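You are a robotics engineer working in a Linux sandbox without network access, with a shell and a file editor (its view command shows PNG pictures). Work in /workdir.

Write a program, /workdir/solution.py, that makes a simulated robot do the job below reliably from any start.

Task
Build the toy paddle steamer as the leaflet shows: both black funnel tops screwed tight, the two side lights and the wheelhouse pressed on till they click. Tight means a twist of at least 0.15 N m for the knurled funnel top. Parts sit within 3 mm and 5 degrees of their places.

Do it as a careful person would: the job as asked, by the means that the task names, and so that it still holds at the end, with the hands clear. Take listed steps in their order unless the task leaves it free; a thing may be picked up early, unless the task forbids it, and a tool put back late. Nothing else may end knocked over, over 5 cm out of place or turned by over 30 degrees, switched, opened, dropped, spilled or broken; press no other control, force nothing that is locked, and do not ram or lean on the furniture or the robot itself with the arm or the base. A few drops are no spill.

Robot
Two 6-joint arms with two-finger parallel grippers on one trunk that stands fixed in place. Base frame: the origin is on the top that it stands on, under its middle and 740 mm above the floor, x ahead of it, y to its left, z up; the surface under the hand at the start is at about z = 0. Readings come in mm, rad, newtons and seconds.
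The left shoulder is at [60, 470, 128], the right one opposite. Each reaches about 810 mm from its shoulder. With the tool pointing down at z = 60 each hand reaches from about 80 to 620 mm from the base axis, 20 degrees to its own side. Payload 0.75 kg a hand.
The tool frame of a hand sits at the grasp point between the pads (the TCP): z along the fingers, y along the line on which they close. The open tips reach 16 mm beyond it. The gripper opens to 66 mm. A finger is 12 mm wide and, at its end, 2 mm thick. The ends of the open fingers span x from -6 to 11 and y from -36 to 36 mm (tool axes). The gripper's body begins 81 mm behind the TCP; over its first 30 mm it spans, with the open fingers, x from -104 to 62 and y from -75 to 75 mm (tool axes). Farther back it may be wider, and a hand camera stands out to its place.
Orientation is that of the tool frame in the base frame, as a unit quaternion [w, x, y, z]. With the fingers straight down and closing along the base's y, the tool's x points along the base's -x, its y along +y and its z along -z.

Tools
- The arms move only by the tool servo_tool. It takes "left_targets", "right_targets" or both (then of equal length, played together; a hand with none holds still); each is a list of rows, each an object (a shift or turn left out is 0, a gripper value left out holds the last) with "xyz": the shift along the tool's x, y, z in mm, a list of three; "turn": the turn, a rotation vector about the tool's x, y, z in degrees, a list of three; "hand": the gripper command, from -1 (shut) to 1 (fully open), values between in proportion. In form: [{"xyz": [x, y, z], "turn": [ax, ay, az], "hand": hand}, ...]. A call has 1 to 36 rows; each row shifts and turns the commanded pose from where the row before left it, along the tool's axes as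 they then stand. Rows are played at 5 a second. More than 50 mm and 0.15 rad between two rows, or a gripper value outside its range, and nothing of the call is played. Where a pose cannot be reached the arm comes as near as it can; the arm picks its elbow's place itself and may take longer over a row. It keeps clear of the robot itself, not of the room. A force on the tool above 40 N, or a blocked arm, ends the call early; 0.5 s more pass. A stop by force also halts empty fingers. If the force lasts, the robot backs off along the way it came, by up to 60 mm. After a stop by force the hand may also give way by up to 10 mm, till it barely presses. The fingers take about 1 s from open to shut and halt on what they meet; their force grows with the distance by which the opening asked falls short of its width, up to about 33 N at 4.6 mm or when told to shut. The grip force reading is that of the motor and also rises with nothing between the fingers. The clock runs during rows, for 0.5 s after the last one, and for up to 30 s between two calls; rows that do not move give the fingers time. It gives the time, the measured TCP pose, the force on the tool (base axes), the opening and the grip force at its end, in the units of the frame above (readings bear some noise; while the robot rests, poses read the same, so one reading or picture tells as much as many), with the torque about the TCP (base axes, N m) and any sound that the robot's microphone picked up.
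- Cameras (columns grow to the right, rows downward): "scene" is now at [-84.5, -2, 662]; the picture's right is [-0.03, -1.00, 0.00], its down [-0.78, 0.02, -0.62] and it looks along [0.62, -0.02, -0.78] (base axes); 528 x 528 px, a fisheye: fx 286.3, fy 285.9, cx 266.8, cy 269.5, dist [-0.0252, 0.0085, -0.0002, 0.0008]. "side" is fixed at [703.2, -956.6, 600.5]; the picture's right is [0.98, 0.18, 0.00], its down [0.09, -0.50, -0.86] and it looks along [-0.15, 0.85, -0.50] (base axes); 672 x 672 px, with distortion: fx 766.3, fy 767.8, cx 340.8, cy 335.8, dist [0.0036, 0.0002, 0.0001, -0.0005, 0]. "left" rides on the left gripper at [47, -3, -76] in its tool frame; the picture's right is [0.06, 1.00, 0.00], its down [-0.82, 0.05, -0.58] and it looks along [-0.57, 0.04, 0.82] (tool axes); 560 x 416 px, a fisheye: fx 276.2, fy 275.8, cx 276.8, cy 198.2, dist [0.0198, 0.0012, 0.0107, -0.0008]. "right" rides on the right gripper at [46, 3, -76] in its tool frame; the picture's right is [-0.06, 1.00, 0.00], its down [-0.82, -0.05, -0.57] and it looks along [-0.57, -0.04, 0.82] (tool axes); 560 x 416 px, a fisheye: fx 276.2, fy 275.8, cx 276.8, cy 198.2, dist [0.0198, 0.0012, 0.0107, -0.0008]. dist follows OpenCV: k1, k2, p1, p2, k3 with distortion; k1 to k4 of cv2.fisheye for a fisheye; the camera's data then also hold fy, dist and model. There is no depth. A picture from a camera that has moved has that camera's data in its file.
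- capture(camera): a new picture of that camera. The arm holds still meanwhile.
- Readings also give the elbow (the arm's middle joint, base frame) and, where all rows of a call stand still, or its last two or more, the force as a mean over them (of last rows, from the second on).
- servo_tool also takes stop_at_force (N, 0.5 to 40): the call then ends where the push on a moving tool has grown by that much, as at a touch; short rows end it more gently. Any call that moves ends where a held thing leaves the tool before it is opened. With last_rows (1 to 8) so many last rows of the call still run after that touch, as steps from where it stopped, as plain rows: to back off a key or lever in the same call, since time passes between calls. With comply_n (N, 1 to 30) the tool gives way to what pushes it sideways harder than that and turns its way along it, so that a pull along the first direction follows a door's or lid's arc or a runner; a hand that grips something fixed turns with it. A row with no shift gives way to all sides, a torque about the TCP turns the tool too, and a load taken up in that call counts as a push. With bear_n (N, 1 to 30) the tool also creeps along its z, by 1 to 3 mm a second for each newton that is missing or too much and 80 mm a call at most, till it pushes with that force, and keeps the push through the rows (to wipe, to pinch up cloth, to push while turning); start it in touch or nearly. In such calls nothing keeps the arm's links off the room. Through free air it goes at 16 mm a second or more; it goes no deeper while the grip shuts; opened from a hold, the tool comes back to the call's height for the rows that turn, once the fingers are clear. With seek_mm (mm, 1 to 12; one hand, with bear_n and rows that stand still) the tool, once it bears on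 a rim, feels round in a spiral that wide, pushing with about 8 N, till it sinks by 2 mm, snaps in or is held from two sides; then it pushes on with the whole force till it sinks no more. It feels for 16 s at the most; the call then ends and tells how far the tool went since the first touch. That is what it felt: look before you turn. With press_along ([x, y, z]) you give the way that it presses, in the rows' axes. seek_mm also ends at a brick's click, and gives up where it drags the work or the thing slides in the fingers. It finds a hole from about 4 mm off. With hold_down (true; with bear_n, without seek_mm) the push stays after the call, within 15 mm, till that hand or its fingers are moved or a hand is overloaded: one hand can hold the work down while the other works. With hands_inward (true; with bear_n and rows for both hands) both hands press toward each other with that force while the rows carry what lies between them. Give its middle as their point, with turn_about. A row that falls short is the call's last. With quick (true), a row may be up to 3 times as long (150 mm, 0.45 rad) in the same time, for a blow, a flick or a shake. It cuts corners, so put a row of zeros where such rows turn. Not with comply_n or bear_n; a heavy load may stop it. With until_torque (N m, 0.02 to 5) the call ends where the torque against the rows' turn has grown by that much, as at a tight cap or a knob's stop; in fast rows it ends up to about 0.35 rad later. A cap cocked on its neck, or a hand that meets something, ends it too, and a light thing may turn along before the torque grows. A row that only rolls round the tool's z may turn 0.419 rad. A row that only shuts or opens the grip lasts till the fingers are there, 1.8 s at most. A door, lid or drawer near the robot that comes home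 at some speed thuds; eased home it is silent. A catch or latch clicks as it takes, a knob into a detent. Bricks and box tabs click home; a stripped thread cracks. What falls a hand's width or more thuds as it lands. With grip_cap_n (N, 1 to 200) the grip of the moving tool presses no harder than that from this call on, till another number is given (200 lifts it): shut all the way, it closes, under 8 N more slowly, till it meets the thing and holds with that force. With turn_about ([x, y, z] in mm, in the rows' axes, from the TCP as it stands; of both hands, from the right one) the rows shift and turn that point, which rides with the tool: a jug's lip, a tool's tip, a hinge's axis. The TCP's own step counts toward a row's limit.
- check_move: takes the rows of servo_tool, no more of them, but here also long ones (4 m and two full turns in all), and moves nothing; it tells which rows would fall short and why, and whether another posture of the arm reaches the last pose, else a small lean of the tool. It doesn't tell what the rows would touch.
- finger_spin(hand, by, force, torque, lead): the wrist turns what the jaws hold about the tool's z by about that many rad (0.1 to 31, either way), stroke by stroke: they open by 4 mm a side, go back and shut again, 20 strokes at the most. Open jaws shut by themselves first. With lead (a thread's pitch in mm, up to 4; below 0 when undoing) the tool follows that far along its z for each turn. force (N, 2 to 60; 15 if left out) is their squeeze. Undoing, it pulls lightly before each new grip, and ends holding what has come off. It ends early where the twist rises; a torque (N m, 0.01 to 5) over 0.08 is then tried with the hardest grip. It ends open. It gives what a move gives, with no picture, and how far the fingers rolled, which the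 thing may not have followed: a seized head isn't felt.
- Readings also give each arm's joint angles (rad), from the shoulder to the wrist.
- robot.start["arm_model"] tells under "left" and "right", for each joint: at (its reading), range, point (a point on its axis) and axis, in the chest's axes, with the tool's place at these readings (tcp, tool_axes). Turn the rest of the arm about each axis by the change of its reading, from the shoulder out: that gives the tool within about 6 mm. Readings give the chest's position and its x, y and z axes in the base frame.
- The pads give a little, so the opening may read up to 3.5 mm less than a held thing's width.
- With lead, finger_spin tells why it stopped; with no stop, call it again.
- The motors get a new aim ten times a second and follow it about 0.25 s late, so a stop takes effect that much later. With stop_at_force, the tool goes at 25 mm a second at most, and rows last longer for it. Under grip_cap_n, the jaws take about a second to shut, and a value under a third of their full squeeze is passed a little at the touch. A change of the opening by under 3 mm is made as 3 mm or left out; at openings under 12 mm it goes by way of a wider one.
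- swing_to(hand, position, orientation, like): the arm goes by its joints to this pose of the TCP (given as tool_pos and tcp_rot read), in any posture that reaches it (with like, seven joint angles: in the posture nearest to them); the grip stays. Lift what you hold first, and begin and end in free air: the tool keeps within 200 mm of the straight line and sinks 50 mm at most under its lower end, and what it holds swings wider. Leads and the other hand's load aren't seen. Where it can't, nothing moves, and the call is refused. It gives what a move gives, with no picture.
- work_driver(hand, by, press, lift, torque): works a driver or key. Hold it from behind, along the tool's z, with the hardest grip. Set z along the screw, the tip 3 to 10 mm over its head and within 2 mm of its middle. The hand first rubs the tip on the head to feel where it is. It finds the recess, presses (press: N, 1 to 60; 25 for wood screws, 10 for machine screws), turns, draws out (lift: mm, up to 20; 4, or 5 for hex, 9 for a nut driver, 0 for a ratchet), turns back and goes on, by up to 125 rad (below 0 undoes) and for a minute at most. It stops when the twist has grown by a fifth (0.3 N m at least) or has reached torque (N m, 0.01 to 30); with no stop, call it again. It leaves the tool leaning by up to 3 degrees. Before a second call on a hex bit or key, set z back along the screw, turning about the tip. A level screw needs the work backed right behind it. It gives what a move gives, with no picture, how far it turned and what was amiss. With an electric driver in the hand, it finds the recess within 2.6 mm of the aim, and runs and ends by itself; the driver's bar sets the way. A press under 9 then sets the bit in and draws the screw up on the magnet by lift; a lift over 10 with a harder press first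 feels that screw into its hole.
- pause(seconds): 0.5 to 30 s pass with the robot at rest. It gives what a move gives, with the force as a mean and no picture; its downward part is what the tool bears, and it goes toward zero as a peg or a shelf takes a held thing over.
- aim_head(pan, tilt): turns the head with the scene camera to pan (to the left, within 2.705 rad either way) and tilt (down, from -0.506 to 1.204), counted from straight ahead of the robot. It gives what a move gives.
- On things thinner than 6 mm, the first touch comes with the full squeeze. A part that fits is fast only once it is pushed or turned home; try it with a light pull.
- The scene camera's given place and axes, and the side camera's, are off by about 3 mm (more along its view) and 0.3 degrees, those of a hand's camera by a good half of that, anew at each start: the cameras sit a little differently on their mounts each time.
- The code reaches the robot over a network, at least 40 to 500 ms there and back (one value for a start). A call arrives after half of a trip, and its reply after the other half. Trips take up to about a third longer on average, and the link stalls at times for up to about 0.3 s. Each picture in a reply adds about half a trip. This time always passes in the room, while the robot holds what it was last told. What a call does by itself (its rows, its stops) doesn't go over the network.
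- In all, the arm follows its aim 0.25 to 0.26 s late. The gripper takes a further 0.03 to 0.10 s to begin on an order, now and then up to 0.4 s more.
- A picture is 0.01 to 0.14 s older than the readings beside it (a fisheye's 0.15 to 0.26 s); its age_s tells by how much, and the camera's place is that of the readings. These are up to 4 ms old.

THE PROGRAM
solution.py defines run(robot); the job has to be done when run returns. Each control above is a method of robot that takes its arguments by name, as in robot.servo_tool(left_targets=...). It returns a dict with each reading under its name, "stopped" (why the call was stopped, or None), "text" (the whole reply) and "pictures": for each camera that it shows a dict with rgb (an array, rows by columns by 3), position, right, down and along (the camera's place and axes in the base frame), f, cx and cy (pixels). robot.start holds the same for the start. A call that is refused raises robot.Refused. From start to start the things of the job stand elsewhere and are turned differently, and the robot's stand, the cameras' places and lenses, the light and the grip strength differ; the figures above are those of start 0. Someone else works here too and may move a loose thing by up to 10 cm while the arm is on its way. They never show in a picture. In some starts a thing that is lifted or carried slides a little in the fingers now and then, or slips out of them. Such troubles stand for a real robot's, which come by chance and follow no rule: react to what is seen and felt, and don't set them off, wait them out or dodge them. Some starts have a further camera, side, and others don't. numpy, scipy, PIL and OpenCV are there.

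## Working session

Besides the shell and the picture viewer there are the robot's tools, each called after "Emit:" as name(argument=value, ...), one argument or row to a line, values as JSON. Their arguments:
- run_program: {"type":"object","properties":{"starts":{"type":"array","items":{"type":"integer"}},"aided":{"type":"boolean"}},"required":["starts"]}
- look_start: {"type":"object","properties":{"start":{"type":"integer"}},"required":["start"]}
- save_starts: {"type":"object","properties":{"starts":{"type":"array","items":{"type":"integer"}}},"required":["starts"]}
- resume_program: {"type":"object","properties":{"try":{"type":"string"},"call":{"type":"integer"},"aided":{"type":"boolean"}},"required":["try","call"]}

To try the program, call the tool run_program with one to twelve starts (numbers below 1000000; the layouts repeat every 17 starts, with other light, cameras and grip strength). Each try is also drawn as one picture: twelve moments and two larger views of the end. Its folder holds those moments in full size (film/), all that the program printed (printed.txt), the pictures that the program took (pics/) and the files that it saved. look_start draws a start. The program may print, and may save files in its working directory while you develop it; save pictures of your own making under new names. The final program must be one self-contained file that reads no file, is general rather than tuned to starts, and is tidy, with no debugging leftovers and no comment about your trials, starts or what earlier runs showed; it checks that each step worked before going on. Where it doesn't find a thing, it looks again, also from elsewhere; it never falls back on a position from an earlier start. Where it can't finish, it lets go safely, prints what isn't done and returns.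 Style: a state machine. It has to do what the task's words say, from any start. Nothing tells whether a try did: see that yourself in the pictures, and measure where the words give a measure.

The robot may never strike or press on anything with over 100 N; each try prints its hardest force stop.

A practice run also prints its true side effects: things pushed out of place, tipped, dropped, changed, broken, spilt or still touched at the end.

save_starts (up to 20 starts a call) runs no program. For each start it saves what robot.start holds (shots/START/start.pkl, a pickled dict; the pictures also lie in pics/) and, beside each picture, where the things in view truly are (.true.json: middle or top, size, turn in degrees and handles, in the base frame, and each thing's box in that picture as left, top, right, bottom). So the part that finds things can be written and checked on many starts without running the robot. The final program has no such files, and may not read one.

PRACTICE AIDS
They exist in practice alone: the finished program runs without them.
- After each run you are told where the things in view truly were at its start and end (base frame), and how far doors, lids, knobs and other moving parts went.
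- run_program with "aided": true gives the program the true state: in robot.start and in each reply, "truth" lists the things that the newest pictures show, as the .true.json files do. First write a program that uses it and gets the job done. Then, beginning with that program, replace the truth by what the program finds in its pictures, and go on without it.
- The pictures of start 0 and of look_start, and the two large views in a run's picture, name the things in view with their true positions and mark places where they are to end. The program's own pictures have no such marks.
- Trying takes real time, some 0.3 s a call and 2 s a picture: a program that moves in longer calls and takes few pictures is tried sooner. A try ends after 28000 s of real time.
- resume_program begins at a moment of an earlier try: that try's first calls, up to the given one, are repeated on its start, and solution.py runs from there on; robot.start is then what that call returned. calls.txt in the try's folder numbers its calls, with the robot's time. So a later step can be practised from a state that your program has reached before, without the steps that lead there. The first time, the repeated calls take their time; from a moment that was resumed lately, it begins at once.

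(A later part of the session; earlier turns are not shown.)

```bash
cd /workdir; cat src/b_colour.py src/e_parts.py
```

```text
# ---------------------------------------------------------------------------
# Colours and pictures
# ---------------------------------------------------------------------------

(ANY, HOLE, UNSEEN, WOOD, TEAL, BLUE, RED, YELLOW, TAN, GREEN, ORANGE,
 WHITE, GREY, PALE, STEEL, BLACK, SKIN, GLOSSY_BLACK, SHADOW) = range(19)

# For each paint: hue and its leeway (degrees), saturation range, brightness range.
PAINTS = {
    WOOD: (28, 5, 0.30, 0.70, 0.15, 0.85),
    TEAL: (189, 7, 0.20, 0.70, 0.08, 1.00),
    BLUE: (220, 7, 0.30, 1.00, 0.09, 1.00),
    RED: (1, 6, 0.45, 1.00, 0.12, 1.00),
    YELLOW: (44, 8, 0.58, 1.00, 0.15, 1.00),
    TAN: (40, 4, 0.33, 0.62, 0.45, 1.00),
    GREEN: (130, 16, 0.33, 1.00, 0.09, 1.00),
    ORANGE: (24, 5, 0.70, 1.00, 0.50, 1.00),
    WHITE: (0, 180, 0.00, 0.18, 0.35, 1.00),
    GREY: (0, 180, 0.00, 0.28, 0.10, 0.60),
    PALE: (0, 180, 0.00, 0.25, 0.15, 1.00),
    STEEL: (0, 180, 0.00, 0.35, 0.08, 1.00),
    BLACK: (0, 180, 0.00, 1.00, 0.00, 0.24),
    SKIN: (26, 8, 0.25, 0.60, 0.22, 1.00),
    GLOSSY_BLACK: (0, 180, 0.00, 0.10, 0.00, 0.58),
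    SHADOW: (0, 180, 0.00, 1.00, 0.00, 0.00),
}
USUAL_COLOURS = {WOOD: (0.562, 0.41, 0.275), TEAL: (0.414, 0.60, 0.63)}
TABLE_DEPTH, TABLE_HALF_WIDTH = 700, 780


def on_table(points, margin=0.0):
    x, y = points[..., 0], points[..., 1]
    return (x > margin) & (x < TABLE_DEPTH - margin) & (np.abs(y) < TABLE_HALF_WIDTH - margin)


def camera_pose(data):
    u, _, vt = np.linalg.svd(np.array([data["right"], data["down"], data["along"]], float).T)
    return pose(data["position"], u @ vt)


def paint_matches(rgb, paints, shade=1.0):
    """How well each pixel fits each of the paints, from 0 to 1; shade lets them be darker."""
    hue, saturation, value = cv2.split(cv2.cvtColor(rgb, cv2.COLOR_RGB2HSV))
    grain = 0.012 / (value + 0.01)
    hue_blur, saturation_blur = 2 + 60 * grain / (saturation + 0.05), 0.06 + grain
    match = np.zeros((SHADOW + 1,) + hue.shape, np.float32)
    for paint in paints:
        middle, leeway, pale, vivid, dark, bright = PAINTS[paint]
        off = (np.maximum(180 - np.abs(np.abs(hue - middle) - 180) - leeway, 0) / hue_blur) ** 2
        off += (np.maximum(np.maximum(pale - saturation, saturation - vivid), 0) / saturation_blur) ** 2
        off += (np.maximum(shade * dark - value, 0) / (0.2 * shade * dark + 0.001)) ** 2
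        if bright < 1:
            off += (np.maximum(value - bright, 0) / 0.07) ** 2
        match[paint] = np.exp(-0.5 * np.minimum(off, 30))
    match[GLOSSY_BLACK] = np.maximum(match[GLOSSY_BLACK], match[BLACK])
    return match


class Picture:
    """One picture, with its lens and with how well each pixel matches each paint."""

    def __init__(self, data):
        self.raw = cv2.GaussianBlur(data["rgb"].astype(np.float32) / 255, (0, 0), 0.6)
        self.height, self.width = self.raw.shape[:2]
        self.focal = np.array([data["f"], data.get("fy", data["f"])])
        self.centre = np.array([data["cx"], data["cy"]])
        self.dist = np.array(data["dist"], float)
        self.read_pose = camera_pose(data)
        self.rgb = self.match = None

    def cast(self, camera, gain):
        """The gain that gives table and trays their usual colours, and its weight; wood's glare misleads."""
        u, v = grid(np.arange(4, self.width, 6), np.arange(4, self.height, 6))
        rays = self.rays(np.c_[u, v]) @ camera[:3, :3].T
        floor = camera[:3, 3] - rays * (camera[2, 3] / np.minimum(rays[:, 2:], -1e-6))
        samples = self.raw[v, u][on_table(floor, 20) & (self.raw[v, u].max(1) < 0.98)]
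        weight = 0.001
        for _ in range(3 if len(samples) else 0):
            match = paint_matches(samples[None] * np.float32(gain), USUAL_COLOURS)[:, 0]
            wood, teal = (np.log(usual / (samples[match[paint] > 0.2] + 0.005)) for paint, usual in USUAL_COLOURS.items())
            teal = teal[teal[:, 1] < np.log(gain[1]) + 0.6]
            both = np.vstack([wood, teal])
            if len(both) > 150:
                tint, weight = (teal, 1) if len(teal) > 80 else (both, 0.1)
                gain = np.exp(np.median(tint - tint[:, 1:2], 0) + np.median(both[:, 1]))
        return gain, weight

    def balance(self, gain):
        self.rgb = self.raw * np.float32(gain)
        self.match = paint_matches(self.rgb, PAINTS, 0.55)

    def regions(self, paint):
        """The rows and columns of each region that has a paint; tan is also told from wood that looks like it."""
        match = paint_matches(self.rgb, [paint, WOOD])
        for least in [np.maximum(match[WOOD], 0.5)] * (paint == TAN) + [0.5]:
            mask = cv2.morphologyEx(np.uint8(match[paint] > least), cv2.MORPH_OPEN, np.ones((2, 2), np.uint8))
            if paint == TEAL:
                mask = cv2.morphologyEx(mask, cv2.MORPH_CLOSE, np.ones((15, 15), np.uint8))
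            _, labels, stats, _ = cv2.connectedComponentsWithStats(mask)
            for label in np.argsort(-stats[1:, 4])[:25] + 1:
                if stats[label, 4] >= 12:
                    yield np.nonzero(labels == label)

    def bend(self, angle):
        square = angle * angle
        k = self.dist
        return angle * (1 + square * (k[0] + square * (k[1] + square * (k[2] + square * k[3]))))

    def project(self, points):
        """Pixels of points given in the camera's frame."""
        radius = np.maximum(np.hypot(points[..., 0], points[..., 1]), 1e-9)
        scale = self.bend(np.minimum(np.arctan2(radius, points[..., 2]), 1.6)) / radius
        return points[..., :2] * scale[..., None] * self.focal + self.centre

    def rays(self, pixels):
        """Unit rays through pixels, in the camera's frame."""
        flat = (np.asarray(pixels, float) - self.centre) / self.focal
        bent = np.maximum(np.linalg.norm(flat, axis=-1, keepdims=True), 1e-9)
        angles = np.linspace(0, 1.6, 400)
        angle = np.interp(bent, self.bend(angles), angles)
        return np.concatenate([flat / bent * np.sin(angle), np.cos(angle)], -1)

    def inside(self, pixels, margin=4):
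        u, v = pixels[..., 0], pixels[..., 1]
        return ((u > margin) & (v > margin) & (u < self.width - 1 - margin) & (v < self.height - 1 - margin)
                & (np.linalg.norm((pixels - self.centre) / self.focal, axis=-1) < 1.05))

    def matches(self, paint, pixels):
        u = np.clip(np.rint(pixels[..., 0]).astype(int), 0, self.width - 1)
        v = np.clip(np.rint(pixels[..., 1]).astype(int), 0, self.height - 1)
        return self.match[paint, v, u]

    def colours(self, pixels):
        pixels = pixels.astype(np.float32)
        return cv2.remap(self.rgb, pixels[..., 0], pixels[..., 1], cv2.INTER_CUBIC, borderMode=cv2.BORDER_REPLICATE)


# ---------------------------------------------------------------------------
# The toy's parts (x toward the bow, z up), how they rest and how to hold them
# ---------------------------------------------------------------------------

DOWN = turn(1, np.pi)
SPINS = turn(2, rad(np.arange(0, 360, 15)))
HALF_TURNS = turn(2, np.array([0, np.pi]))
NO_TURN = np.eye(4)[None]
PAD_MIDDLE = 3.0


class Kind:
    """A sort of thing: its shape, the patches of paint that give it away, and its grips.

    A patch is {paint: (x, z, area)}. A pinch is (x, z, width, dislike); depth is how far
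    along the fingers it lies. A thing without spins is round, and with a length it can also
    be held end to end. Rough is how far the shape may be from the real one.
    """

    def __init__(self, shape, patches, pinches=(), depth=13, spins=None, rests=(), rough=0.15, length=0,
                 across=PAD_MIDDLE, hover=45.0):
        self.shape, self.patches, self.rough, self.hover = shape, patches, rough, hover
        self.large = bool(shape.radius > 65)
        self.round = spins is None and bool(pinches)
        self.same = SPINS if self.round else NO_TURN
        self.rests = [raised(T, -apply(T, shape.points)[:, 2].min()) for T in rests or [np.eye(4)]]
        self.probes = shape.points[np.unique(shape.points // 9, axis=0, return_index=True)[1]]
        if pinches:
            spins = NO_TURN if spins is None else spins
            tilts = rad(np.arange(-140, 141, 10) if self.round else np.arange(-60, 61, 10))
            pinch, spin, tilt = grid(np.arange(len(pinches)), np.arange(len(spins)), tilts)
            x, z, self.widths, self.dislikes = np.array(pinches, float)[pinch].T
            self.grips = pose(np.c_[x, 0 * x, z]) @ spins[spin] @ turn(1, -tilt) @ DOWN
            if length:
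                ends = pose((0, 0, length / 2)) @ turn(0, np.array([1, -1]) * np.pi / 2) @ DOWN
                self.grips = np.concatenate([self.grips, ends])
                self.widths, self.dislikes = np.r_[self.widths, length, length], np.r_[self.dislikes, 1, 1]
            self.grips = self.grips @ pose((-across, 0, -depth))

    def landings(self, rest):
        """Tilts from a resting pose at which a thing may be let go, with their costs; it rights itself."""
        if not self.round or rest[2, 2] < 0.5:
            return [(UPRIGHT, 0.5 * self.round)]
        radius = self.shape.high[0]
        angle = min(0.35, 0.55 * np.arctan2(radius, self.shape.centre[2]))
        return [(UPRIGHT, 0)] + [(raised(turn(1, side * angle), radius * np.sin(angle)), 0.8) for side in (-1, 1)]


UPRIGHT, LYING, INVERTED = np.eye(4), turn(1, np.pi / 2), turn(1, np.pi)
ROD_X, ROD_TOP, TRAY_FLOOR = 28, 134.5, 4
ROD_HOLES = [(-ROD_X, 0, 4.9, HOLE), (ROD_X, 0, 4.9, HOLE)]
BOILER_HOLE = (0, 0, 14.7, HOLE)


def hull_shape():
    plan = np.array(mirrored([(-88, 50), (75, 50), (95, 48), (117, 42.7), (140, 33.1), (156, 23.3),
                              (165, 16.3), (174.8, 0)]))
    inset = np.c_[np.where(plan[:, 0] > 150, 1, -1 * (plan[:, 0] < 0)), np.sign(plan[:, 1])]
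    solids = [prism(plan, 20.4, 33, BLUE, BOILER_HOLE, (57, 40, 9.3, RED), (57, -40, 9.3, GREEN)),
              prism(plan - inset, 0, 30, RED)]
    for side in (-1, 1):
        fork = (side * 28.4, side * 41.3)
        solids += [box((-144, -88), fork, (6.5, 24.5), RED), box((-144, -134.5), fork, (24.5, 37), RED),
                   box((-123, -88), fork, (24.5, 32.5), RED), rod(3.1, 33, 42, STEEL, 57, side * 40),
                   Lathe([(0, 33, STEEL), (4.55, 33, STEEL), (4.55, 123, STEEL), (4, 124, STEEL),
                          (4, ROD_TOP - 1, STEEL), (3, ROD_TOP, STEEL), (0, ROD_TOP, STEEL)], side * ROD_X, 0, 3)]
    return Shape(*solids)


def deck_shape():
    plan = mirrored([(-82.2, 29.2), (110, 29.2), (124, 27.9), (135, 23.8), (147, 16.6), (154, 9.8), (158.8, 0)])
    socket = Lathe([(0, 8, TAN), (7.6, 8, TAN), (7.6, 27.4, TAN), (4.3, 27.4, TAN), (0, 27.4, HOLE)], 139.3)
    return Shape(prism(plan, 0, 8, TAN, BOILER_HOLE, *ROD_HOLES), socket,
                 rod(3, 8, 15.7, TAN, -69), rod(3, 8, 15.7, TAN, 108))


def tray_shape(x, y, *fittings):
    walls = [box((12 - x, x - 12), (side * y, side * (y - 3)), (1, 13.1), TEAL, spacing=7) for side in (-1, 1)]
    walls += [box((side * x, side * (x - 3)), (12 - y, y - 12), (1, 13.1), TEAL, spacing=7) for side in (-1, 1)]
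    return Shape(prism(rounded(-x, x, y, 12), 0, TRAY_FLOOR, TEAL, spacing=7), *walls, *fittings)


def lathe(*profile, spacing=2.0):
    return Shape(Lathe(profile, spacing=spacing))


def flat_pinches(places, middle, z, width):
    return [(x, z, width, ((x - middle) / 45) ** 2) for x in places]


def light_kind(paint):
    shape = lathe((0, 0, HOLE), (3.5, 0, HOLE), (7.9, 0, paint), (7.9, 15, paint), (5.8, 21.7, paint),
                  (0, 22.8, paint), spacing=1.5)
    return Kind(shape, {paint: (0, 11, 300)}, [(0, 10, 16, 0)], rests=[UPRIGHT, LYING], length=22.8)


def figure_kind(paint, cap):
    shape = lathe((0, 0, paint), (9.25, 0, paint), (9.25, 14.4, paint), (7.2, 24, paint), (8, 26.5, SKIN),
                  (8, 32, SKIN), (8.4, 32.1, WHITE), (cap, 37.5, WHITE), (0, 37.5, WHITE))
    return Kind(shape, {paint: (0, 11, 280)}, [(0, 13, 18.5, 0), (0, 33, 16.5, 1.5)], rests=[UPRIGHT, LYING])


def mast_shape():
    pole = Lathe([(0, 0, PALE), (4, 0, PALE), (4, 46, PALE), (9, 46, BLUE), (9, 57.8, BLUE),
                  (4, 57.8, BLUE), (4, 99, PALE), (3, 100, PALE), (0, 100, PALE)])
    flag = [(x, y, z) for x, z in ((-3, 77), (-3, 96), (-25, 85.5), (-25, 86.5)) for y in (-0.7, 0.7)]
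    return Shape(pole, Block(flag, RED, spacing=1.2))


HULL = Kind(hull_shape(), {BLUE: (30, 32, 20000)},
            [(x, z, 9.1, z / 80 + 3 * (x < 0)) for x in (-ROD_X, ROD_X) for z in (52, 97, 132.5)], 8, SPINS)
BOILER = Kind(lathe((0, 0, GREY), (13.8, 0, GREY), (13.8, 35.5, GREY), (10.8, 41, GREY), (6.1, 41, GREY),
                    (0, 41, ORANGE)), {ORANGE: (0, 41, 115), GREY: (0, 21, 950)}, [(0, 31, 28, 0)], rests=[UPRIGHT, LYING])
WHEEL = Kind(Shape(rod(23.2, -24.7, 24.7, YELLOW, spacing=3), rod(4.1, 24.7, 41, WHITE), rod(4.1, -41, -24.7, WHITE)),
             {YELLOW: (0, 0, 2200)}, [(0, 0, 46, 0)], depth=3, rests=[LYING], rough=0.3)
WHEEL.same = np.concatenate([SPINS, INVERTED @ SPINS])
DECK = Kind(deck_shape(), {TAN: (35, 7, 11000)}, flat_pinches(range(-60, 106, 15), 35, 3.5, 58.4), 15, HALF_TURNS)
CABIN = Kind(Shape(prism(rounded(-46.2, 88.1, 23.2, 6), 0, 34, WHITE, BOILER_HOLE, *ROD_HOLES)),
             {WHITE: (23, 25, 6500)}, flat_pinches(range(-30, 76, 15), 25, 22, 46.4), 13, HALF_TURNS)
ROOF = Kind(Shape(prism(rounded(-52, 94.1, 28, 7.7), 0, 7.2, BLUE, *ROD_HOLES), rod(3.8, 7.2, 17.3, BLUE, 72)),
            {BLUE: (21, 6, 7500)}, flat_pinches(range(-30, 76, 15), 21, 3.0, 56), 15, HALF_TURNS)
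FUNNEL = Kind(lathe((0, 0, HOLE), (5, 0, HOLE), (11.8, 0, YELLOW), (11.8, 39, YELLOW), (10.8, 40, YELLOW),
                    (5, 40, YELLOW), (0, 40, HOLE)),
              {YELLOW: (0, 20, 800)}, [(0, 24, 23.6, 0)], rests=[UPRIGHT, LYING])
TOP = Kind(lathe(*[(r, z, GLOSSY_BLACK) for r, z in ((0, 0), (14.25, 0), (14.25, 14.5), (13.2, 15.5), (0, 15.5))]),
           {BLACK: (0, 8, 720), GLOSSY_BLACK: (0, 8, 720)}, [(0, 8, 28.5, 0)], depth=11, rests=[UPRIGHT, LYING],
           across=0, hover=30)
HOUSE = Kind(lathe((0, 0, PALE), (16.4, 0, PALE), (16.4, 11.7, PALE), (16.4, 21.6, BLACK), (16.4, 24.2, PALE),
                   (17.4, 24.2, RED), (17.4, 25.4, RED), (8.3, 29, RED), (0, 29.8, RED)),
             {RED: (0, 27, 780)}, [(0, 12, 32.8, 0)], rests=[UPRIGHT, LYING])
RING = Kind(lathe(*[(12.7 + 4.5 * np.sin(a), 4.5 - 4.5 * np.cos(a), ORANGE) for a in np.linspace(0, 2 * np.pi, 17)]),
            {ORANGE: (0, 4.5, 650)}, [(0, 3.5, 34, 0)], depth=15)
MAST = Kind(mast_shape(), {BLUE: (0, 52, 250)}, [(0, 51, 18, 0), (0, 70, 8, 1.5)], spins=SPINS)
SMALL_TRAY = Kind(tray_shape(130.3, 100.2, rod(9, 4, 24, TEAL, -92, 60)), {TEAL: (0, 5, 42000)}, rough=3)
BIG_TRAY = Kind(tray_shape(145, 133.2), {TEAL: (0, 5, 50000)}, rough=3)
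EASEL = Kind(Shape(box((0, 188), (-210, 210), (0, 2), PALE, spacing=8),
                   Block([(x + t, y, z) for x, z in ((188, 0), (44, 260)) for t in (0, 3) for y in (-210, 210)],
                         PALE, spacing=8)), {PALE: (70, 2, 55000)}, rough=3)
BIN = Kind(Shape(Block([(x, y, 0) for x, y in rounded(-119, 119, 77, 20)]
                       + [(x, y, 60) for x, y in rounded(-135, 135, 106, 25)], BLUE, spacing=8),
                 box((-115, 115), (-85, 85), (55, 72), UNSEEN, spacing=30)), {BLUE: (0, 35, 35000)}, rough=5)
TRAYS, PLATES = (SMALL_TRAY, BIG_TRAY), (DECK, ROOF)
FURNITURE = TRAYS + (EASEL, BIN)

THINGS = {
    "hull": HULL, "big tray": BIG_TRAY, "small tray": SMALL_TRAY, "easel": EASEL, "first bin": BIN, "second bin": BIN,
    "boiler": BOILER, "paddle wheel": WHEEL, "deck": DECK, "cabin": CABIN, "roof": ROOF,
    "green light": light_kind(GREEN), "red light": light_kind(RED), "aft funnel": FUNNEL, "fore funnel": FUNNEL,
    "aft top": TOP, "fore top": TOP, "wheelhouse": HOUSE, "sailor": figure_kind(GREEN, 6.6),
    "captain": figure_kind(BLUE, 8.3), "life ring": RING, "mast": MAST,
}


class Step:
    """One step of the leaflet: a part's seat on another, and how far it slides down to get there.

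    Drop is how much of that way it may go on its own where the fingers cannot follow.
    """

    def __init__(self, part, base, place, slide, fastening=None, drop=0, axes=UPRIGHT):
        self.part, self.base, self.seat = part, base, pose(place) @ axes
        self.slide, self.fastening, self.drop = slide, fastening, drop
        self.care = 6 if fastening else 1


PRESSED, SCREWED = "pressed", "screwed"
HULL_STEPS = [
    Step("boiler", "hull", (0, 0, 20.4), 12.6, drop=8),
    Step("paddle wheel", "hull", (-128.2, 0, 29), 30, axes=turn(0, np.pi / 2)),
    Step("green light", "hull", (57, -40, 33), 9, PRESSED),
    Step("red light", "hull", (57, 40, 33), 9, PRESSED),
    Step("deck", "hull", (0, 0, 33.6), ROD_TOP - 33.6, drop=8),
    Step("cabin", "hull", (0, 0, 41.7), ROD_TOP - 41.7),
    Step("roof", "hull", (0, 0, 76.2), ROD_TOP - 76.2, drop=4),
]
TOPSIDE_STEPS = [
    Step("aft funnel", "hull", (-ROD_X, 0, 83.5), ROD_TOP - 83.5),
    Step("fore funnel", "hull", (ROD_X, 0, 83.5), ROD_TOP - 83.5),
    Step("aft top", "hull", (-ROD_X, 0, 123.5), ROD_TOP - 123.5, SCREWED),
    Step("fore top", "hull", (ROD_X, 0, 123.5), ROD_TOP - 123.5, SCREWED),
    Step("wheelhouse", "roof", (72, 0, 7.2), 10.1, PRESSED),
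    Step("sailor", "deck", (-69, 0, 8), 7.7),
    Step("captain", "deck", (108, 0, 8), 7.7),
    Step("life ring", "deck", (139.3, 0, 8), 19.4, drop=12),
    Step("mast", "deck", (139.3, 0, 8), 19.4),
]
STEPS = HULL_STEPS + TOPSIDE_STEPS
```

```bash
cd /workdir; cat src/g_arm.py | sed -n 1,100p; cat w/t40.py; cat w/build.py; cat w/ed.py; cat w/core.py
```

```text
# ---------------------------------------------------------------------------
# The arms: kinematics, bulk, and what is known of their errors
# ---------------------------------------------------------------------------

UPPER_ARM, FOREARM, HAND = np.array([59.5, 0, 300]), 300.0, 199.8
LOWEST = np.array([-2.2, -1.7, 0.45, -2.9, 0.3, -2.9])
HIGHEST = np.array([2.2, 1.17, 2.9, 2.9, 2.08, 2.9])
STIFFNESS = np.array([43, 265, 227, 10.4, 90, 10.4]) * 1000
WANDER = sigmas(0.5, 0.0018)
FULL_OPENING = 66.0
TIP = np.array([PAD_MIDDLE, 0, 16])


def chain(q):
    """The frames of the six joints and of the tool, from the shoulder."""
    frames, T = [], np.eye(4)
    links = [(0, 0, 0), (0, 0, 0), UPPER_ARM, (0, 0, FOREARM), (0, 0, 0), (0, 0, 0)]
    for joint, (axis, link) in enumerate(zip((2, 1, 1, 2, 1, 2), links)):
        T = T @ pose(link) @ turn(axis, q[..., joint])
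        frames.append(T)
    return frames + [T @ pose((0, 0, HAND))]


def wrist_reach(q):
    """How far the wrist is in front of the arm's upright axis."""
    return (UPPER_ARM[0] * np.cos(q[..., 1]) + UPPER_ARM[2] * np.sin(q[..., 1])
            + FOREARM * np.sin(q[..., 1] + q[..., 2]))


def joint_twists(frames):
    """Each joint's motion as a twist about the origin, one column for each."""
    axes = np.array([T[:3, axis] for T, axis in zip(frames, (2, 1, 1, 2, 1, 2))])
    return np.hstack([np.cross([T[:3, 3] for T in frames[:6]], axes), axes]).T


def solve(T):
    """Joint angles for tool poses given from the shoulder; the elbow is straight where they are too far."""
    wrist = T[..., :3, 3] - HAND * T[..., :3, 2]
    upper, crook = norm(UPPER_ARM), np.arctan2(UPPER_ARM[0], UPPER_ARM[2])
    bend = np.arccos(np.clip(((wrist ** 2).sum(-1) - upper ** 2 - FOREARM ** 2) / (2 * upper * FOREARM), -1, 1))
    swivel = heading(wrist)
    shoulder = (np.arctan2(np.hypot(wrist[..., 0], wrist[..., 1]), wrist[..., 2]) - crook
                - np.arctan2(FOREARM * np.sin(bend), upper + FOREARM * np.cos(bend)))
    M = turn(1, -shoulder - bend - crook) @ turn(2, -swivel) @ T
    return np.stack([swivel, shoulder, bend + crook, np.arctan2(M[..., 1, 2], M[..., 0, 2]),
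                     np.arccos(np.clip(M[..., 2, 2], -1, 1)), np.arctan2(M[..., 2, 1], -M[..., 2, 0])], -1)


# A finger's sections: (z, least x, most x, inner y, outer y), with y counted from the opening.
FINGER = np.array([(16, -1.6, 8.6, 0, 0.1), (-14, -12.7, 14.2, 3.1, 14.5), (-40, -22.3, 19.1, 5.7, 27),
                   (-46, -27.5, 27, 6.6, 28.5), (-81, -22, 25, 8, 28.5)])
HAND_BOXES = [((-25, 22), (-75, 75), (-108, -81)), ((-38, 18), (-30, 30), (-170, -87)),
              ((-22, 22), (-32, 32), (-222, -170)), ((-114, -61), (-23, 23), (-139, -93)),
              ((-65, -35), (-12, 12), (-135, -112)), ((42, 62), (-10, 10), (-94, -74)),
              ((20, 50), (-10, 10), (-110, -88))]


def finger_blocks(side, opening, tip_paint, margin):
    corners = [[(x, side * (y + opening / 2), row[0]) for x in row[1:3] for y in row[3:]] for row in FINGER]
    return [Block(corners[0] + corners[1], tip_paint, margin=margin, spacing=1),
            Block(corners[1] + corners[2], UNSEEN, margin=margin, spacing=20),
            Block(corners[2] + corners[3] + corners[4], UNSEEN, margin=2 * margin, spacing=20)]


def hand_balls():
    """Balls (x, y, z, radius, side) that cover the hand; a side of +1 or -1 moves with that finger."""
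    balls = []
    for z in (15.4, 11, 5, -2, -10, -19, -29, -40, -52, -68):
        low, high, inner, outer = (np.interp(-z, -FINGER[:, 0], FINGER[:, k]) for k in range(1, 5))
        radius = max(1, (outer - inner) / 2)
        for x in np.linspace(low + radius, high - radius, 2 if z > 6 else 3):
            balls += [(x, side * (inner + radius), z - max(0, z + radius - 16), radius, side) for side in (-1, 1)]
    for spans in HAND_BOXES:
        half = min(14, *((high - low) / 2 for low, high in spans))
        steps = [np.linspace(low + half, high - half, int((high - low) / (1.7 * half) + 0.3)) for low, high in spans]
        balls += [(*centre, 1.2 * half, 0) for centre in zip(*grid(*steps))]
    return np.array(balls)


BALLS = hand_balls()
PALM = Shape(*(box(*spans, UNSEEN, spacing=30) for spans in HAND_BOXES))
FINGERS = {side: Shape(*finger_blocks(side, 0, UNSEEN, 0.6)) for side in (-1, 1)}
OPEN_FINGERS = Shape(*finger_blocks(-1, FULL_OPENING, BLACK, 0), *finger_blocks(1, FULL_OPENING, BLACK, 0))
LINK = Shape(rod(36, -30, 320, UNSEEN, spacing=30))
FOOT = Shape(rod(115, -128, -100, UNSEEN, spacing=30), rod(70, -100, 40, UNSEEN, spacing=30))
UPPER_BALLS = np.array([(0, 0, z, 24) for z in range(80, 241, 32)] + [(5, 0, 290, 50), (55, 0, 300, 55)], float)
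FORE_BALLS = np.array([(0, 0, z, 36) for z in (60, 100, 140, 180, 220, 260, 300)], float)
LINK_RADII = np.r_[UPPER_BALLS[:, 3], FORE_BALLS[:, 3]] + 8


def hand_centres(opening):
    """The balls' centres in the tool's frame, for one opening or for many."""
    return BALLS[:, :3] + np.multiply.outer(opening, np.outer(BALLS[:, 4], [0, 0.5, 0]))


class Joints(Frame):
    """The tool's pose from the shoulder: joint angles as read, plus unknown offsets."""

from core import *
import sys
job=load('../runs/027_start36/s0650_choose.pkl');w=job.world;p=job.planner;p.restless=0
th=job.part;print(th.pose())
for t in w.known(): print(t.name,station(t.pose())*(1,1,57.3))
for arm in w.arms:
    c=p.grip_costs(arm,th,th.pose(),SPARE_TO_TAKE,p.rise(th));print(arm.name,c.min(),p.rise(th), p.seat_costs(arm,job.step).min())
    if c.min()<np.inf:
        for k in np.argsort(c.min(0))[:5]: print('  ',c[:,k].min(),np.degrees(np.arccos(-th.kind.grips[k,2,2])))
print(p.carry(job.step))
for t in w.known():
    if t is not th: t.found=False
arm=w.arms[0]
for r in range(600,780,15):
    T=pose((60+r*np.cos(.6),470-r*np.sin(.6),0))
    c=p.grip_costs(arm,th,T,SPARE_TO_TAKE,25);k=c.min(0).argmin();print(r,c.min().round(1),np.degrees(np.arccos(-th.kind.grips[k,2,2])).round(), [(int(np.degrees(np.arccos(-th.kind.grips[k,2,2])).round()),c[:,k].min().round(1)) for k in range(c.shape[1]) if c[:,k].min()<99])
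import glob,sys,base64
src=''.join(open(f).read() for f in sorted(glob.glob('/workdir/src/[a-z]_*.py')))
import os,pickle
def when(a):
    n=int(os.path.basename(a)[1:5]);f=open(os.path.dirname(a)+'/calls.pkl','rb');t=0
    while True:
        try: c=pickle.load(f)
        except EOFError: return t
        if c[0]>n: return t
        t=float(c[3].get('t',t))
args=sys.argv[1:]
if 'final' not in args:
    src+=open('/workdir/w/dev.py').read()
    for a in args:
        if a.endswith('.pkl'): src+='\nRESUME = {**(RESUME or {}), %r: %r}\n'%(when(a),base64.b64encode(open(a,'rb').read()).decode())
        elif a.endswith('.py'): src+='\n'+open(a).read()
        else: src+='\ndef dev_stop(job, name):\n    return %s\n'%a
compile(src,'solution.py','exec');open('/workdir/solution.py','w').write(src);print(len(src.split('\n')),'lines')
def sub(f,a,b,n=1):
    f='/workdir/src/'+f+('' if f.endswith('.py') else '.py')
    s=open(f).read(); assert s.count(a)>=1,(f,a); open(f,'w').write(s.replace(a,b) if n==0 else s.replace(a,b,n))
def cut(f,a,b,new):
    f='/workdir/src/'+f+('' if f.endswith('.py') else '.py')
    s=open(f).read(); i=s.index(a); j=s.index(b,i) if b else len(s); open(f,'w').write(s[:i]+new+s[j:])
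import glob,os
for _f in sorted(glob.glob('/workdir/src/[a-z]_*.py'))+['/workdir/w/dev.py']:
    exec(compile(open(_f).read(),os.path.basename(_f),'exec'))
np.set_printoptions(precision=2,suppress=True,linewidth=200)
VERBOSE=[False]
def dlog(*a):
    if VERBOSE[0]: print(*a)
def load(f):
    return load_job(zlib.decompress(open(f,'rb').read()),None)[0]
def calls(run):
    out=[];f=open(run+'/calls.pkl','rb')
    while True:
        try: out.append(pickle.load(f))
        except EOFError: return out
import json
def picture_of(run,n):
    job,_,c,_=load_job(zlib.decompress(open(f'{run}/w{n:03d}.pkl','rb').read()),None)
    cs=[x for x in calls(run) if x[0]>c]
    cap=next(x for x in cs if x[1]=='capture');name=cap[2]['camera'];data=dict(cap[3]['pictures'][name])
    for x in cs:
        if x is cap: break
        for a in job.world.arms: a.note(x[3])
    js=[f for f in sorted(glob.glob(f'{run}/pics/*_{name}.json')) if np.allclose(json.load(open(f))['position'],data['position'],atol=.06)]
    same=[x for x in calls(run) if x[1]=='capture' and x[2]['camera']==name and np.allclose(x[3]['pictures'][name]['position'],data['position'],atol=.06)]
    k=[x[0] for x in same].index(cap[0])
    data['rgb']=cv2.imread(js[k-len(same)][:-5]+'.png')[:,:,::-1].copy()
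    return job,name,data
def replay(run,n,stock=True):
    run=run if run[0] in './' else '/workdir/runs/'+run
    job,name,data=picture_of(run,n)
    view=job.world.view(name,data)
    if stock: view.take_stock(next(a for a in job.world.arms if a.name==name))
    return job,view
```

```bash
cd /workdir; sed -n 100,175p src/g_arm.py; cat w/dev.py; sed -n 1,208p src/c_shape.py | grep -n "def \|class "
```

```text
    def __init__(self, belief, base):
        super().__init__(belief, base, sigma=np.array([0.025, 0.025, 0.03, 0.05, 0.05, 0.05]))
        self.read, self.offset = np.zeros(6), np.zeros(6)

    def own_slope(self, above):
        return joint_twists([above @ T for T in chain(self.read + self.offset)])

    def nudge(self, change):
        self.offset = self.offset + change
        self.local = chain(self.read + self.offset)[6]


class Arm:
    """Where an arm, its tool and its camera truly are; angles are counted as the motors read them."""

    def __init__(self, belief, name, start):
        self.name, self.side = name, 1 if name == "left" else -1
        self.shoulder = pose((60, 470 * self.side, 128))
        self.base = Frame(belief, None, self.shoulder, sigmas(5, 0.01))
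        self.joints = Joints(belief, self.base)
        self.tool = Frame(belief, self.joints, sigma=WANDER)
        mount = inverse(self.read_pose(start)) @ camera_pose(start["pictures"][name])
        self.camera = Frame(belief, self.tool, mount, sigmas(2, 0.005))
        self.mount = mount
        self.held, self.calibrated = None, False
        self.note(start)

    def read_pose(self, reply):
        w, x, y, z = reply[self.name + "_tcp_rot"]
        return pose(reply[self.name + "_tool_pos"], Rotation.from_quat([x, y, z, w]).as_matrix())

    def note(self, reply):
        self.width, self.readings = reply[self.name + "_width"], reply[self.name + "_joint angles"]
        self.note_pose(self.read_pose(reply))

    def note_pose(self, read_pose):
        """Takes a new reading; what the arm's model misses is forgotten as the posture changes."""
        q = solve(inverse(self.shoulder) @ read_pose)
        kept = np.exp(-(norm(q - self.joints.read) / 0.5) ** 1.3)
        self.joints.read = q
        self.joints.nudge(0)
        tool, cov = self.tool, self.tool.belief.cov
        tool.local = nudged(np.eye(4), kept * difference(tool.local, np.eye(4)))
        cov[tool.span] *= kept
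        cov[:, tool.span] *= kept
        tool.loosen(WANDER * np.sqrt(1 - kept ** 2))

    @property
    def q(self):
        return self.joints.read

    def angles(self, T):
        """The readings at which the tool truly has these poses."""
        return solve(inverse(self.base.local) @ T @ inverse(self.tool.local)) - self.joints.offset

    def frames(self, q):
        """The true frames of the upper arm, the forearm and the tool at these readings."""
        frames = chain(q + self.joints.offset)
        return [self.base.local @ T for T in (frames[1], frames[2], frames[6] @ self.tool.local)]

    def link_centres(self, q):
        upper, fore, _ = self.frames(q)
        return np.concatenate([apply(upper, UPPER_BALLS[:, :3]), apply(fore, FORE_BALLS[:, :3])], -2)

    def leeway(self, q):
        """How far these postures are from the nearest end of a joint, or from a straight elbow."""
        return np.minimum(np.minimum(q - LOWEST, HIGHEST - q).min(-1), q[..., 2] + self.joints.offset[2] - 0.4)

    def placed(self):
        upper, fore, tool = self.frames(self.q)
        return [(FOOT, self.shoulder), (LINK, upper), (LINK, fore), (PALM, tool)] + [
            (shape, tool @ pose((0, side * self.width / 2, 0))) for side, shape in FINGERS.items()]


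# ======================= development layer =======================
import base64, io, os, pickle, sys, time, traceback, zlib
np.set_printoptions(precision=1, suppress=True, linewidth=220)
DEV = dict(calls=0, t=0.0, log=[], pics=0, states=0, F=dict(left=0, right=0))
def dlog(*a):
    with open("dev.txt", "a") as f:
        print("[%d %.0f]" % (DEV["calls"], DEV["t"]), *a, file=f)
def shared_objects():
    out = {}
    for name, kind in THINGS.items():
        out["k" + name] = kind
    for n, step in enumerate(STEPS):
        out["s%d" % n] = step
    return out
class DevPickler(pickle.Pickler):
    def __init__(self, f):
        super().__init__(f); self.ids = {id(v): k for k, v in shared_objects().items()}
    def persistent_id(self, o):
        if isinstance(o, Spy): return "robot"
        return self.ids.get(id(o))
    def reducer_override(self, o):
        if isinstance(o, type) and globals().get(o.__name__) is o and o.__module__ == Job.__module__:
            return (eval, ("__import__('builtins').DEVNS[%r]" % o.__name__,))
        return NotImplemented
class DevUnpickler(pickle.Unpickler):
    def __init__(self, f, robot):
        super().__init__(f); self.robot = robot
    def persistent_load(self, k):
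        return self.robot if k == "robot" else shared_objects()[k]
import builtins
builtins.DEVNS = globals()
def dump_job(job, state):
    f = io.BytesIO(); DevPickler(f).dump((job, state, DEV["calls"], DEV["pics"])); return f.getvalue()
def load_job(data, robot):
    return DevUnpickler(io.BytesIO(data), robot).load()
class Spy:
    def __init__(self, robot):
        self.robot, self.start, self.Refused = robot, robot.start, robot.Refused
    def __getattr__(self, name):
        def call(**k):
            r = getattr(self.robot, name)(**k)
            DEV["calls"] += 1; DEV["t"] = r.get("t", DEV["t"])
            if "left_ft_force" in r: DEV["F"] = {h: np.array(r[h + "_ft_force"]) for h in ("left", "right")}
            light = {a: b for a, b in r.items() if a != "pictures"}
            if name == "capture":
                light["pictures"] = {c: {a: b for a, b in p.items() if a != "rgb"} for c, p in r["pictures"].items()}
            with open("calls.pkl", "ab") as f: pickle.dump((DEV["calls"], name, k, light), f)
            odd = [l for l in r["text"].split("\n") if any(w in l.lower() for w in ("sound", "reach", "click", "thud", "heard", "short"))]
            if r.get("stopped") or odd or name == "finger_spin": dlog("   !!", name, r.get("stopped"), odd if name != "finger_spin" else r["text"][:260].replace("\n", "|"))
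            return r
        return call
def draw(view, k=2):
    im = cv2.resize((np.clip(view.picture.rgb, 0, 1)[:, :, ::-1] * 255).astype(np.uint8), None, fx=k, fy=k, interpolation=cv2.INTER_CUBIC)
    for th, f in view.fits.items():
        if not f.count: continue
        for p, dd, ww in zip(f.outline.pixels, f.misfit, f.sure):
            cv2.circle(im, tuple(int(round(v * k + (k - 1) / 2)) for v in p), 1, (0, 0, 255) if ww == 0 else (0, 255, 0) if abs(dd) < .8 else (255, 0, 255), -1)
        p = f.outline.pixels.mean(0) * k
        cv2.putText(im, f'{th.name[:9]} {f.score:.2f}', (int(p[0]) + 8, int(p[1])), 0, .45, (0, 255, 255) if f.good else (0, 0, 255), 1, cv2.LINE_AA)
    return im
def brief(view):
    return " ".join(f'{th.name.replace(" ", "")[:7]}:{f.score:.2f}{"" if f.good else "!"}' for th, f in view.fits.items() if f.count)
def wrap_method(cls, name, after, before=None):
    old = getattr(cls, name)
    def new(self, *a, **k):
        pre = before(self, *a, **k) if before else None
        out = old(self, *a, **k)
        after(self, out, pre, *a, **k)
        return out
    new.__name__ = name
    setattr(cls, name, new)
def after_look(job, view, pre, arm):
    DEV["pics"] += 1
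    cv2.imwrite("v%03d.jpg" % DEV["pics"], draw(view), [cv2.IMWRITE_JPEG_QUALITY, 88])
    now = {t.name for t in job.world.known()}
    dlog("  look v%03d" % DEV["pics"], arm.name, brief(view), *(["+%s" % sorted(now - pre)] if now - pre else []), *(["-%s" % sorted(pre - now)] if pre - now else []))
def before_look(job, arm):
    open("w%03d.pkl" % (DEV["pics"] + 1), "wb").write(zlib.compress(dump_job(job, "look"), 1))
    return {t.name for t in job.world.known()}
wrap_method(Job, "look", after_look, before_look)
def off(drive, T):
    return apply(drive.arm.tool.pose(), TIP) - apply(T, TIP)
wrap_method(Drive, "slide", lambda d, o, p, T, *a, **k: dlog("    slide", d.arm.name[0], "by", -p, "off", off(d, T), "ang %.0f" % (1000 * norm(difference(T, d.arm.tool.pose())[3:])), "F", DEV["F"][d.arm.name], *([] if k.get("free", True) else ["touch"])), lambda d, T, *a, **k: off(d, T))
wrap_method(Drive, "travel", lambda d, o, p, path, *a, **k: dlog("    travel", d.arm.name[0], len(path), "at", d.arm.tool.pose()[:3, 3].round(), "q", (d.arm.q * 100).round().astype(int), "off", off(d, d.arm.frames(path[-1])[2]), "bias", (d.bias * 1000).round().astype(int)))
wrap_method(Drive, "push", lambda d, o, p, pt, f, *a, **k: dlog("    push", f, "moved", d.arm.tool.pose()[:3, 3] - p, "F", DEV["F"][d.arm.name]), lambda d, *a, **k: d.arm.tool.pose()[:3, 3])
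wrap_method(Drive, "fix_aim", lambda d, o, p: dlog("    fix_aim"))
wrap_method(Planner, "peek", lambda s, T, p, arm, over: dlog("  peek", difference(T, over) * (1, 1, 1, 57, 57, 57)))
wrap_method(Drive, "roll", lambda d, o, p, a: dlog("    roll %.2f -> %.2f q6 %.2f w %.1f" % (a, o, d.arm.q[5], d.arm.width), "base %.2f" % np.median(d.drags or 0), DEV["F"][d.arm.name], d.arm.tool.pose()[:3, 3]))
wrap_method(Drive, "fingers", lambda d, o, p, w, *a: dlog("    fingers", round(float(w), 1), "->", d.arm.width))
def say_carry(c):
    if c is None: return "None"
    T = c.thing.pose() @ c.grip
    return f"{c.thing.name} {c.arm.name} cost {c.cost:.1f} lean {np.degrees(np.arccos(-T[2, 2])):.0f} griptilt {np.degrees(np.arccos(np.clip(-c.grip[2, 2], -1, 1))):.0f} w {c.width} at {T[:3, 3].round()} stop {None if c.stop is None else (c.stop[:3, 3].round(), c.stop[:3, 2].round(1))}"
wrap_method(Planner, "carry", lambda s, c, p, step: dlog("  plan", say_carry(c), "%.1fs" % (time.process_time() - p)), lambda *a: time.process_time())
def stations(course):
    return None if course is None else (len(course), [np.r_[T[:2, 3], np.degrees(heading(T[:3, 0]))].round() for T in course[[0, -1]]])
def ends(c): return None if c is None else (len(c), [(v * (1, 1, 57.3)).round() for v in c[[0, -1]]])
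wrap_method(Harbour, "course", lambda s, c, p, steps, h: c[0] < s.costs(s.now[None], steps)[0] and dlog("  course", h, ends(c[1]), "cost %.1f now %.1f" % (c[0], s.costs(s.now[None], steps)[0]), "%.1fs" % (time.process_time() - p)), lambda *a: time.process_time())
wrap_method(Harbour, "towing", lambda s, c, p, *a: dlog("  towing", say_carry(c[0]), ends(c[1])))
wrap_method(View, "reconsider", lambda s, c, p, th: c and dlog("  FLIPPED", th.name))
def seat_errors(job):
    out = []
    for step in STEPS:
        th = job.world.things[step.part]
        if th.rides_on(job.world.hull):
            seat = job.world.seat(step)
            out.append((step.part, job.world.hull.pose()[:3, :3].T @ (th.pose()[:3, 3] - seat[:3, 3]), round(float(np.degrees(between(th.pose()[:3, 2], seat[:3, 2]))), 1)))
    return out
def dev_run(job, state):
    began = time.time()
    while state:
        name = state.__name__
        DEV["states"] += 1
        open("s%04d_%s.pkl" % (DEV["calls"], name), "wb").write(zlib.compress(dump_job(job, name), 1))
        dlog(name.upper(), job.todo[0].part if job.todo else "", "try %.1f" % job.tries, "h %.1f" % job.height() if job.todo else "", station(job.world.hull.pose()) * (1, 1, 57.3))
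        if dev_stop(job, name): break
        try:
            state = state()
        except Setback as e:
            dlog("SETBACK", e); print("setback", DEV["calls"], name, job.todo[0].part if job.todo else "", str(e)[:70])
            state = job.recover
        pass
    dlog("END", seat_errors(job))
    print("t %.0f calls %d pics %d real %.0f left %d" % (DEV["t"], DEV["calls"], DEV["pics"], time.time() - began, len(job.todo)))
def dev_stop(job, name):
    return False
RESUME = None
def run(robot):
    spy = Spy(robot)
    try:
        if RESUME:
            job, name, DEV["calls"], DEV["pics"] = load_job(zlib.decompress(base64.b64decode(RESUME[min(RESUME, key=lambda t: abs(t - robot.start["t"]))])), spy)
            job.setbacks = 0
            for d in job.drives.values(): d.drags = getattr(d, "drags", [])
            for arm in job.world.arms:
                if arm.name + "_width" in robot.start: arm.note(robot.start)
        else:
            job, name = Job(spy), "survey"
        dev_run(job, getattr(job, name))
    except Exception:
        dlog(traceback.format_exc()); print(traceback.format_exc()[-600:])
wrap_method(Drive, "settle", lambda d, o, p, T, tol, point=TIP, *a, **k: dlog("    settled", tol, "in", DEV["calls"] - p, "off", apply(d.arm.tool.pose(), point) - apply(T, point), "ang %.0f" % (1000 * norm(difference(T, d.arm.tool.pose())[3:]))), lambda *a, **k: DEV["calls"])
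wrap_method(Job, "lower", lambda j, o, p, rim, end: dlog("  lower from %.1f to %.1f" % (rim, end), o, "h %.1f" % j.height(), "xy", (j.part.pose() - j.world.seat(j.step))[:2, 3]))
wrap_method(View, "hunt", lambda v, o, p, th: dlog("  hunt", th.name, v.saw(th), station(th.pose())))
def say_seat(w, out, pre, step):
    th, seat = w.things[step.part], w.seat(step)
    dlog("  seated", out, w.hull.pose()[:3, :3].T @ (th.pose()[:3, 3] - seat[:3, 3]), round(float(np.degrees(between(th.pose()[:3, 2], seat[:3, 2]))), 1))
wrap_method(World, "seated", say_seat)
wrap_method(Drive, "rub", lambda d, o, p, pt, a: dlog("    rub", a, "moved", apply(d.arm.tool.pose(), p) - pt, "F", DEV["F"][d.arm.name]), lambda d, pt, a: apply(inverse(d.arm.tool.pose()), pt))
wrap_method(Job, "coax", lambda j, o, p: dlog("  coax from %.1f" % p, o, "h %.1f" % j.height(), "xy", (j.part.pose() - j.world.seat(j.step))[:2, 3]), lambda j: j.height())
7:def circle(x, y, z, radius, spacing=2.0):
15:def edge_rows(points, tangent, face_a, face_b, crease):
21:def facing_edges(rows, eye):
28:class Block:
31:    def __init__(self, corners, paint, spots=(), spacing=4.0, margin=0.0):
51:    def edges(self, eye):
54:    def distance(self, points):
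57:    def meet(self, eye, rays):
70:class Lathe:
73:    def __init__(self, profile, x=0.0, y=0.0, spacing=2.0):
96:    def edges(self, eye):
110:    def distance(self, points):
115:    def meet(self, eye, rays):
135:class Shape:
138:    def __init__(self, *solids):
146:def prism(outline, low, high, paint, *spots, **options):
150:def box(xs, ys, zs, paint, **options):
154:def rod(radius, low, high, paint, x=0.0, y=0.0, spacing=2.0):
158:def mirrored(half):
162:def rounded(back, front, width, radius):
167:class Hits:
170:    def __init__(self, placed, eye, rays):
190:    def near(ball, eye, rays):
195:def gaps(placed, centres, radii, most=30.0):
```

```bash
cd /workdir; sed -n 135,208p src/c_shape.py; cat w/t42.py; cat w/lg.sh; for r in runs/027_start*; do echo $r $(grep -o "smalltr:0\.[01][0-9]!\|smalltr:0.2[01]!" $r/dev.txt | wc -l) $(grep -o "bigtray:0\.[01][0-9]!\|bigtray:0.2[01]!" $r/dev.txt | wc -l) $(grep -c " look v" $r/dev.txt); done
```

```text
class Shape:
    """Solids that move together, with a ball that holds them all."""

    def __init__(self, *solids):
        self.solids = solids
        self.points = np.vstack([solid.rows[:, :3] for solid in solids])
        self.low, self.high = self.points.min(0), self.points.max(0)
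        self.centre = (self.low + self.high) / 2
        self.radius = np.linalg.norm(self.points - self.centre, axis=1).max() + 4


def prism(outline, low, high, paint, *spots, **options):
    return Block([(x, y, z) for x, y in outline for z in (low, high)], paint, spots, **options)


def box(xs, ys, zs, paint, **options):
    return prism([(x, y) for x in xs for y in ys], *zs, paint, **options)


def rod(radius, low, high, paint, x=0.0, y=0.0, spacing=2.0):
    return Lathe([(0, low, paint), (radius, low, paint), (radius, high, paint), (0, high, paint)], x, y, spacing)


def mirrored(half):
    return [(x, side * y) for x, y in half for side in (-1, 1)]


def rounded(back, front, width, radius):
    arc = [(radius * (1 - np.cos(a)), width - radius * (1 - np.sin(a))) for a in np.linspace(0, np.pi / 2, 4)]
    return mirrored([(back + x, y) for x, y in arc] + [(front - x, y) for x, y in arc])


class Hits:
    """What each ray from the eye meets first: the table or one of the (shape, pose) pairs."""

    def __init__(self, placed, eye, rays):
        depth = -eye[2] / np.minimum(rays[:, 2], -1e-9)
        table = on_table(eye + depth[:, None] * rays)
        self.depth = np.where(table, depth, np.inf)
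        self.paint = np.where(table, WOOD, ANY)
        self.rise = table * 1.0
        self.body = np.full(len(rays), -1)
        self.solid = np.full(len(rays), -1)
        for index, (shape, T) in enumerate(placed):
            local_eye, local_rays = (eye - T[:3, 3]) @ T[:3, :3], rays @ T[:3, :3]
            for number, solid in enumerate(shape.solids if self.near(shape, local_eye, local_rays).size else ()):
                near = self.near(solid, local_eye, local_rays)
                if near.size:
                    depth, paint, rise = solid.meet(local_eye, local_rays[near])
                    first = depth < self.depth[near]
                    hit = near[first]
                    self.depth[hit], self.paint[hit], self.rise[hit] = depth[first], paint[first], rise[first] * T[2, 2]
                    self.body[hit], self.solid[hit] = index, number

    @staticmethod
    def near(ball, eye, rays):
        offset = ball.centre - eye
        return np.flatnonzero(offset @ offset - np.maximum(rays @ offset, 0) ** 2 < ball.radius ** 2 + 1)


def gaps(placed, centres, radii, most=30.0):
    """How far each ball is from the nearest of the (shape, pose) pairs, up to a most."""
    points = centres.reshape(-1, 3)
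    radii = np.broadcast_to(radii, centres.shape[:-1]).ravel()
    gap = np.full(len(points), most)
    for shape, T in placed:
        offset = points - apply(T, shape.centre)
        near = np.flatnonzero(np.einsum("ij,ij->i", offset, offset) < (shape.radius + radii + most) ** 2)
        local = (points[near] - T[:3, 3]) @ T[:3, :3]
        close = np.maximum(shape.low - local, local - shape.high).max(1) < radii[near] + most
        near, local = near[close], local[close]
        for solid in shape.solids if near.size else ():
            gap[near] = np.minimum(gap[near], solid.distance(local) - radii[near])
    return gap.reshape(centres.shape[:-1])
import re,glob,collections,numpy as np
W=collections.defaultdict(list);FZ=[]
for f in sorted(glob.glob('../runs/02[167]_start*/dev.txt')):
    plan=None;state=None
    for l in open(f):
        m=re.search(r'(plan|towing) (.*) (left|right) cost.*griptilt (\d+) w ([\d.]+)',l)
        if m: plan=(m.group(2).split()[-1],float(m.group(5)))
        m=re.match(r'\[(\d+) \d+\] ([A-Z_]+) ',l)
        if m: state=m.group(2)
        m=re.search(r'fingers 0.0 -> ([\d.]+)',l)
        if m and state in('TAKE','TOW'): W[plan].append((round(float(m.group(1))-plan[1],1),f[8:-8]))
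        m=re.match(r'\[(\d+) \d+\]     slide . by \[(.*?)\] off \[(.*?)\] ang \d+ F \[(.*?)\]( touch)?',l)
        if m and not m.group(5):
            by,off,F=(np.array(m.group(k).split(),float) for k in(2,3,4));FZ.append((F[2],off[2],by[2],state,f[8:-8],m.group(1)))
for k,v in sorted(W.items()):
    a=np.array([x[0] for x in v]);print(k,len(a),np.percentile(a,[0,5,50,95,100]).round(1),[x for x in v if x[0]>0.5 or x[0]<-3.2])
a=np.array([x[0] for x in FZ]);print(len(a),np.percentile(a,[50,90,99,99.5,100]))
last=None
for x in FZ:
    if x[0]>8.5 and (last is None or x[4]!=last[4] or int(x[5])-int(last[5])>3): print(x)
    if x[0]>8.5: last=x
#!/bin/bash
# lg.sh RUN from to [all]
f=/workdir/runs/$1/dev.txt
if [ "$4" = all ]; then awk -F'[][ ]' -v a=$2 -v b=$3 '$2>=a && $2<=b' $f | cut -c1-${5:-170}
else awk -F'[][ ]' -v a=$2 -v b=$3 '$2>=a && $2<=b' $f | grep -v "   slide\|   travel\|   fingers\|   roll\|   push\|settled" | cut -c1-${4:-170}; fi
runs/027_start36 4 0 116
runs/027_start40 0 0 137
runs/027_start42 120 0 178
runs/027_start43 3 0 144
runs/027_start44 0 0 144
runs/027_start45 3 0 165
runs/027_start46 21 9 145
runs/027_start50 0 0 160
runs/027_start54 1 0 138
runs/027_start55 9 0 91
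runs/027_start58 4 0 147
runs/027_start64 0 0 136
```

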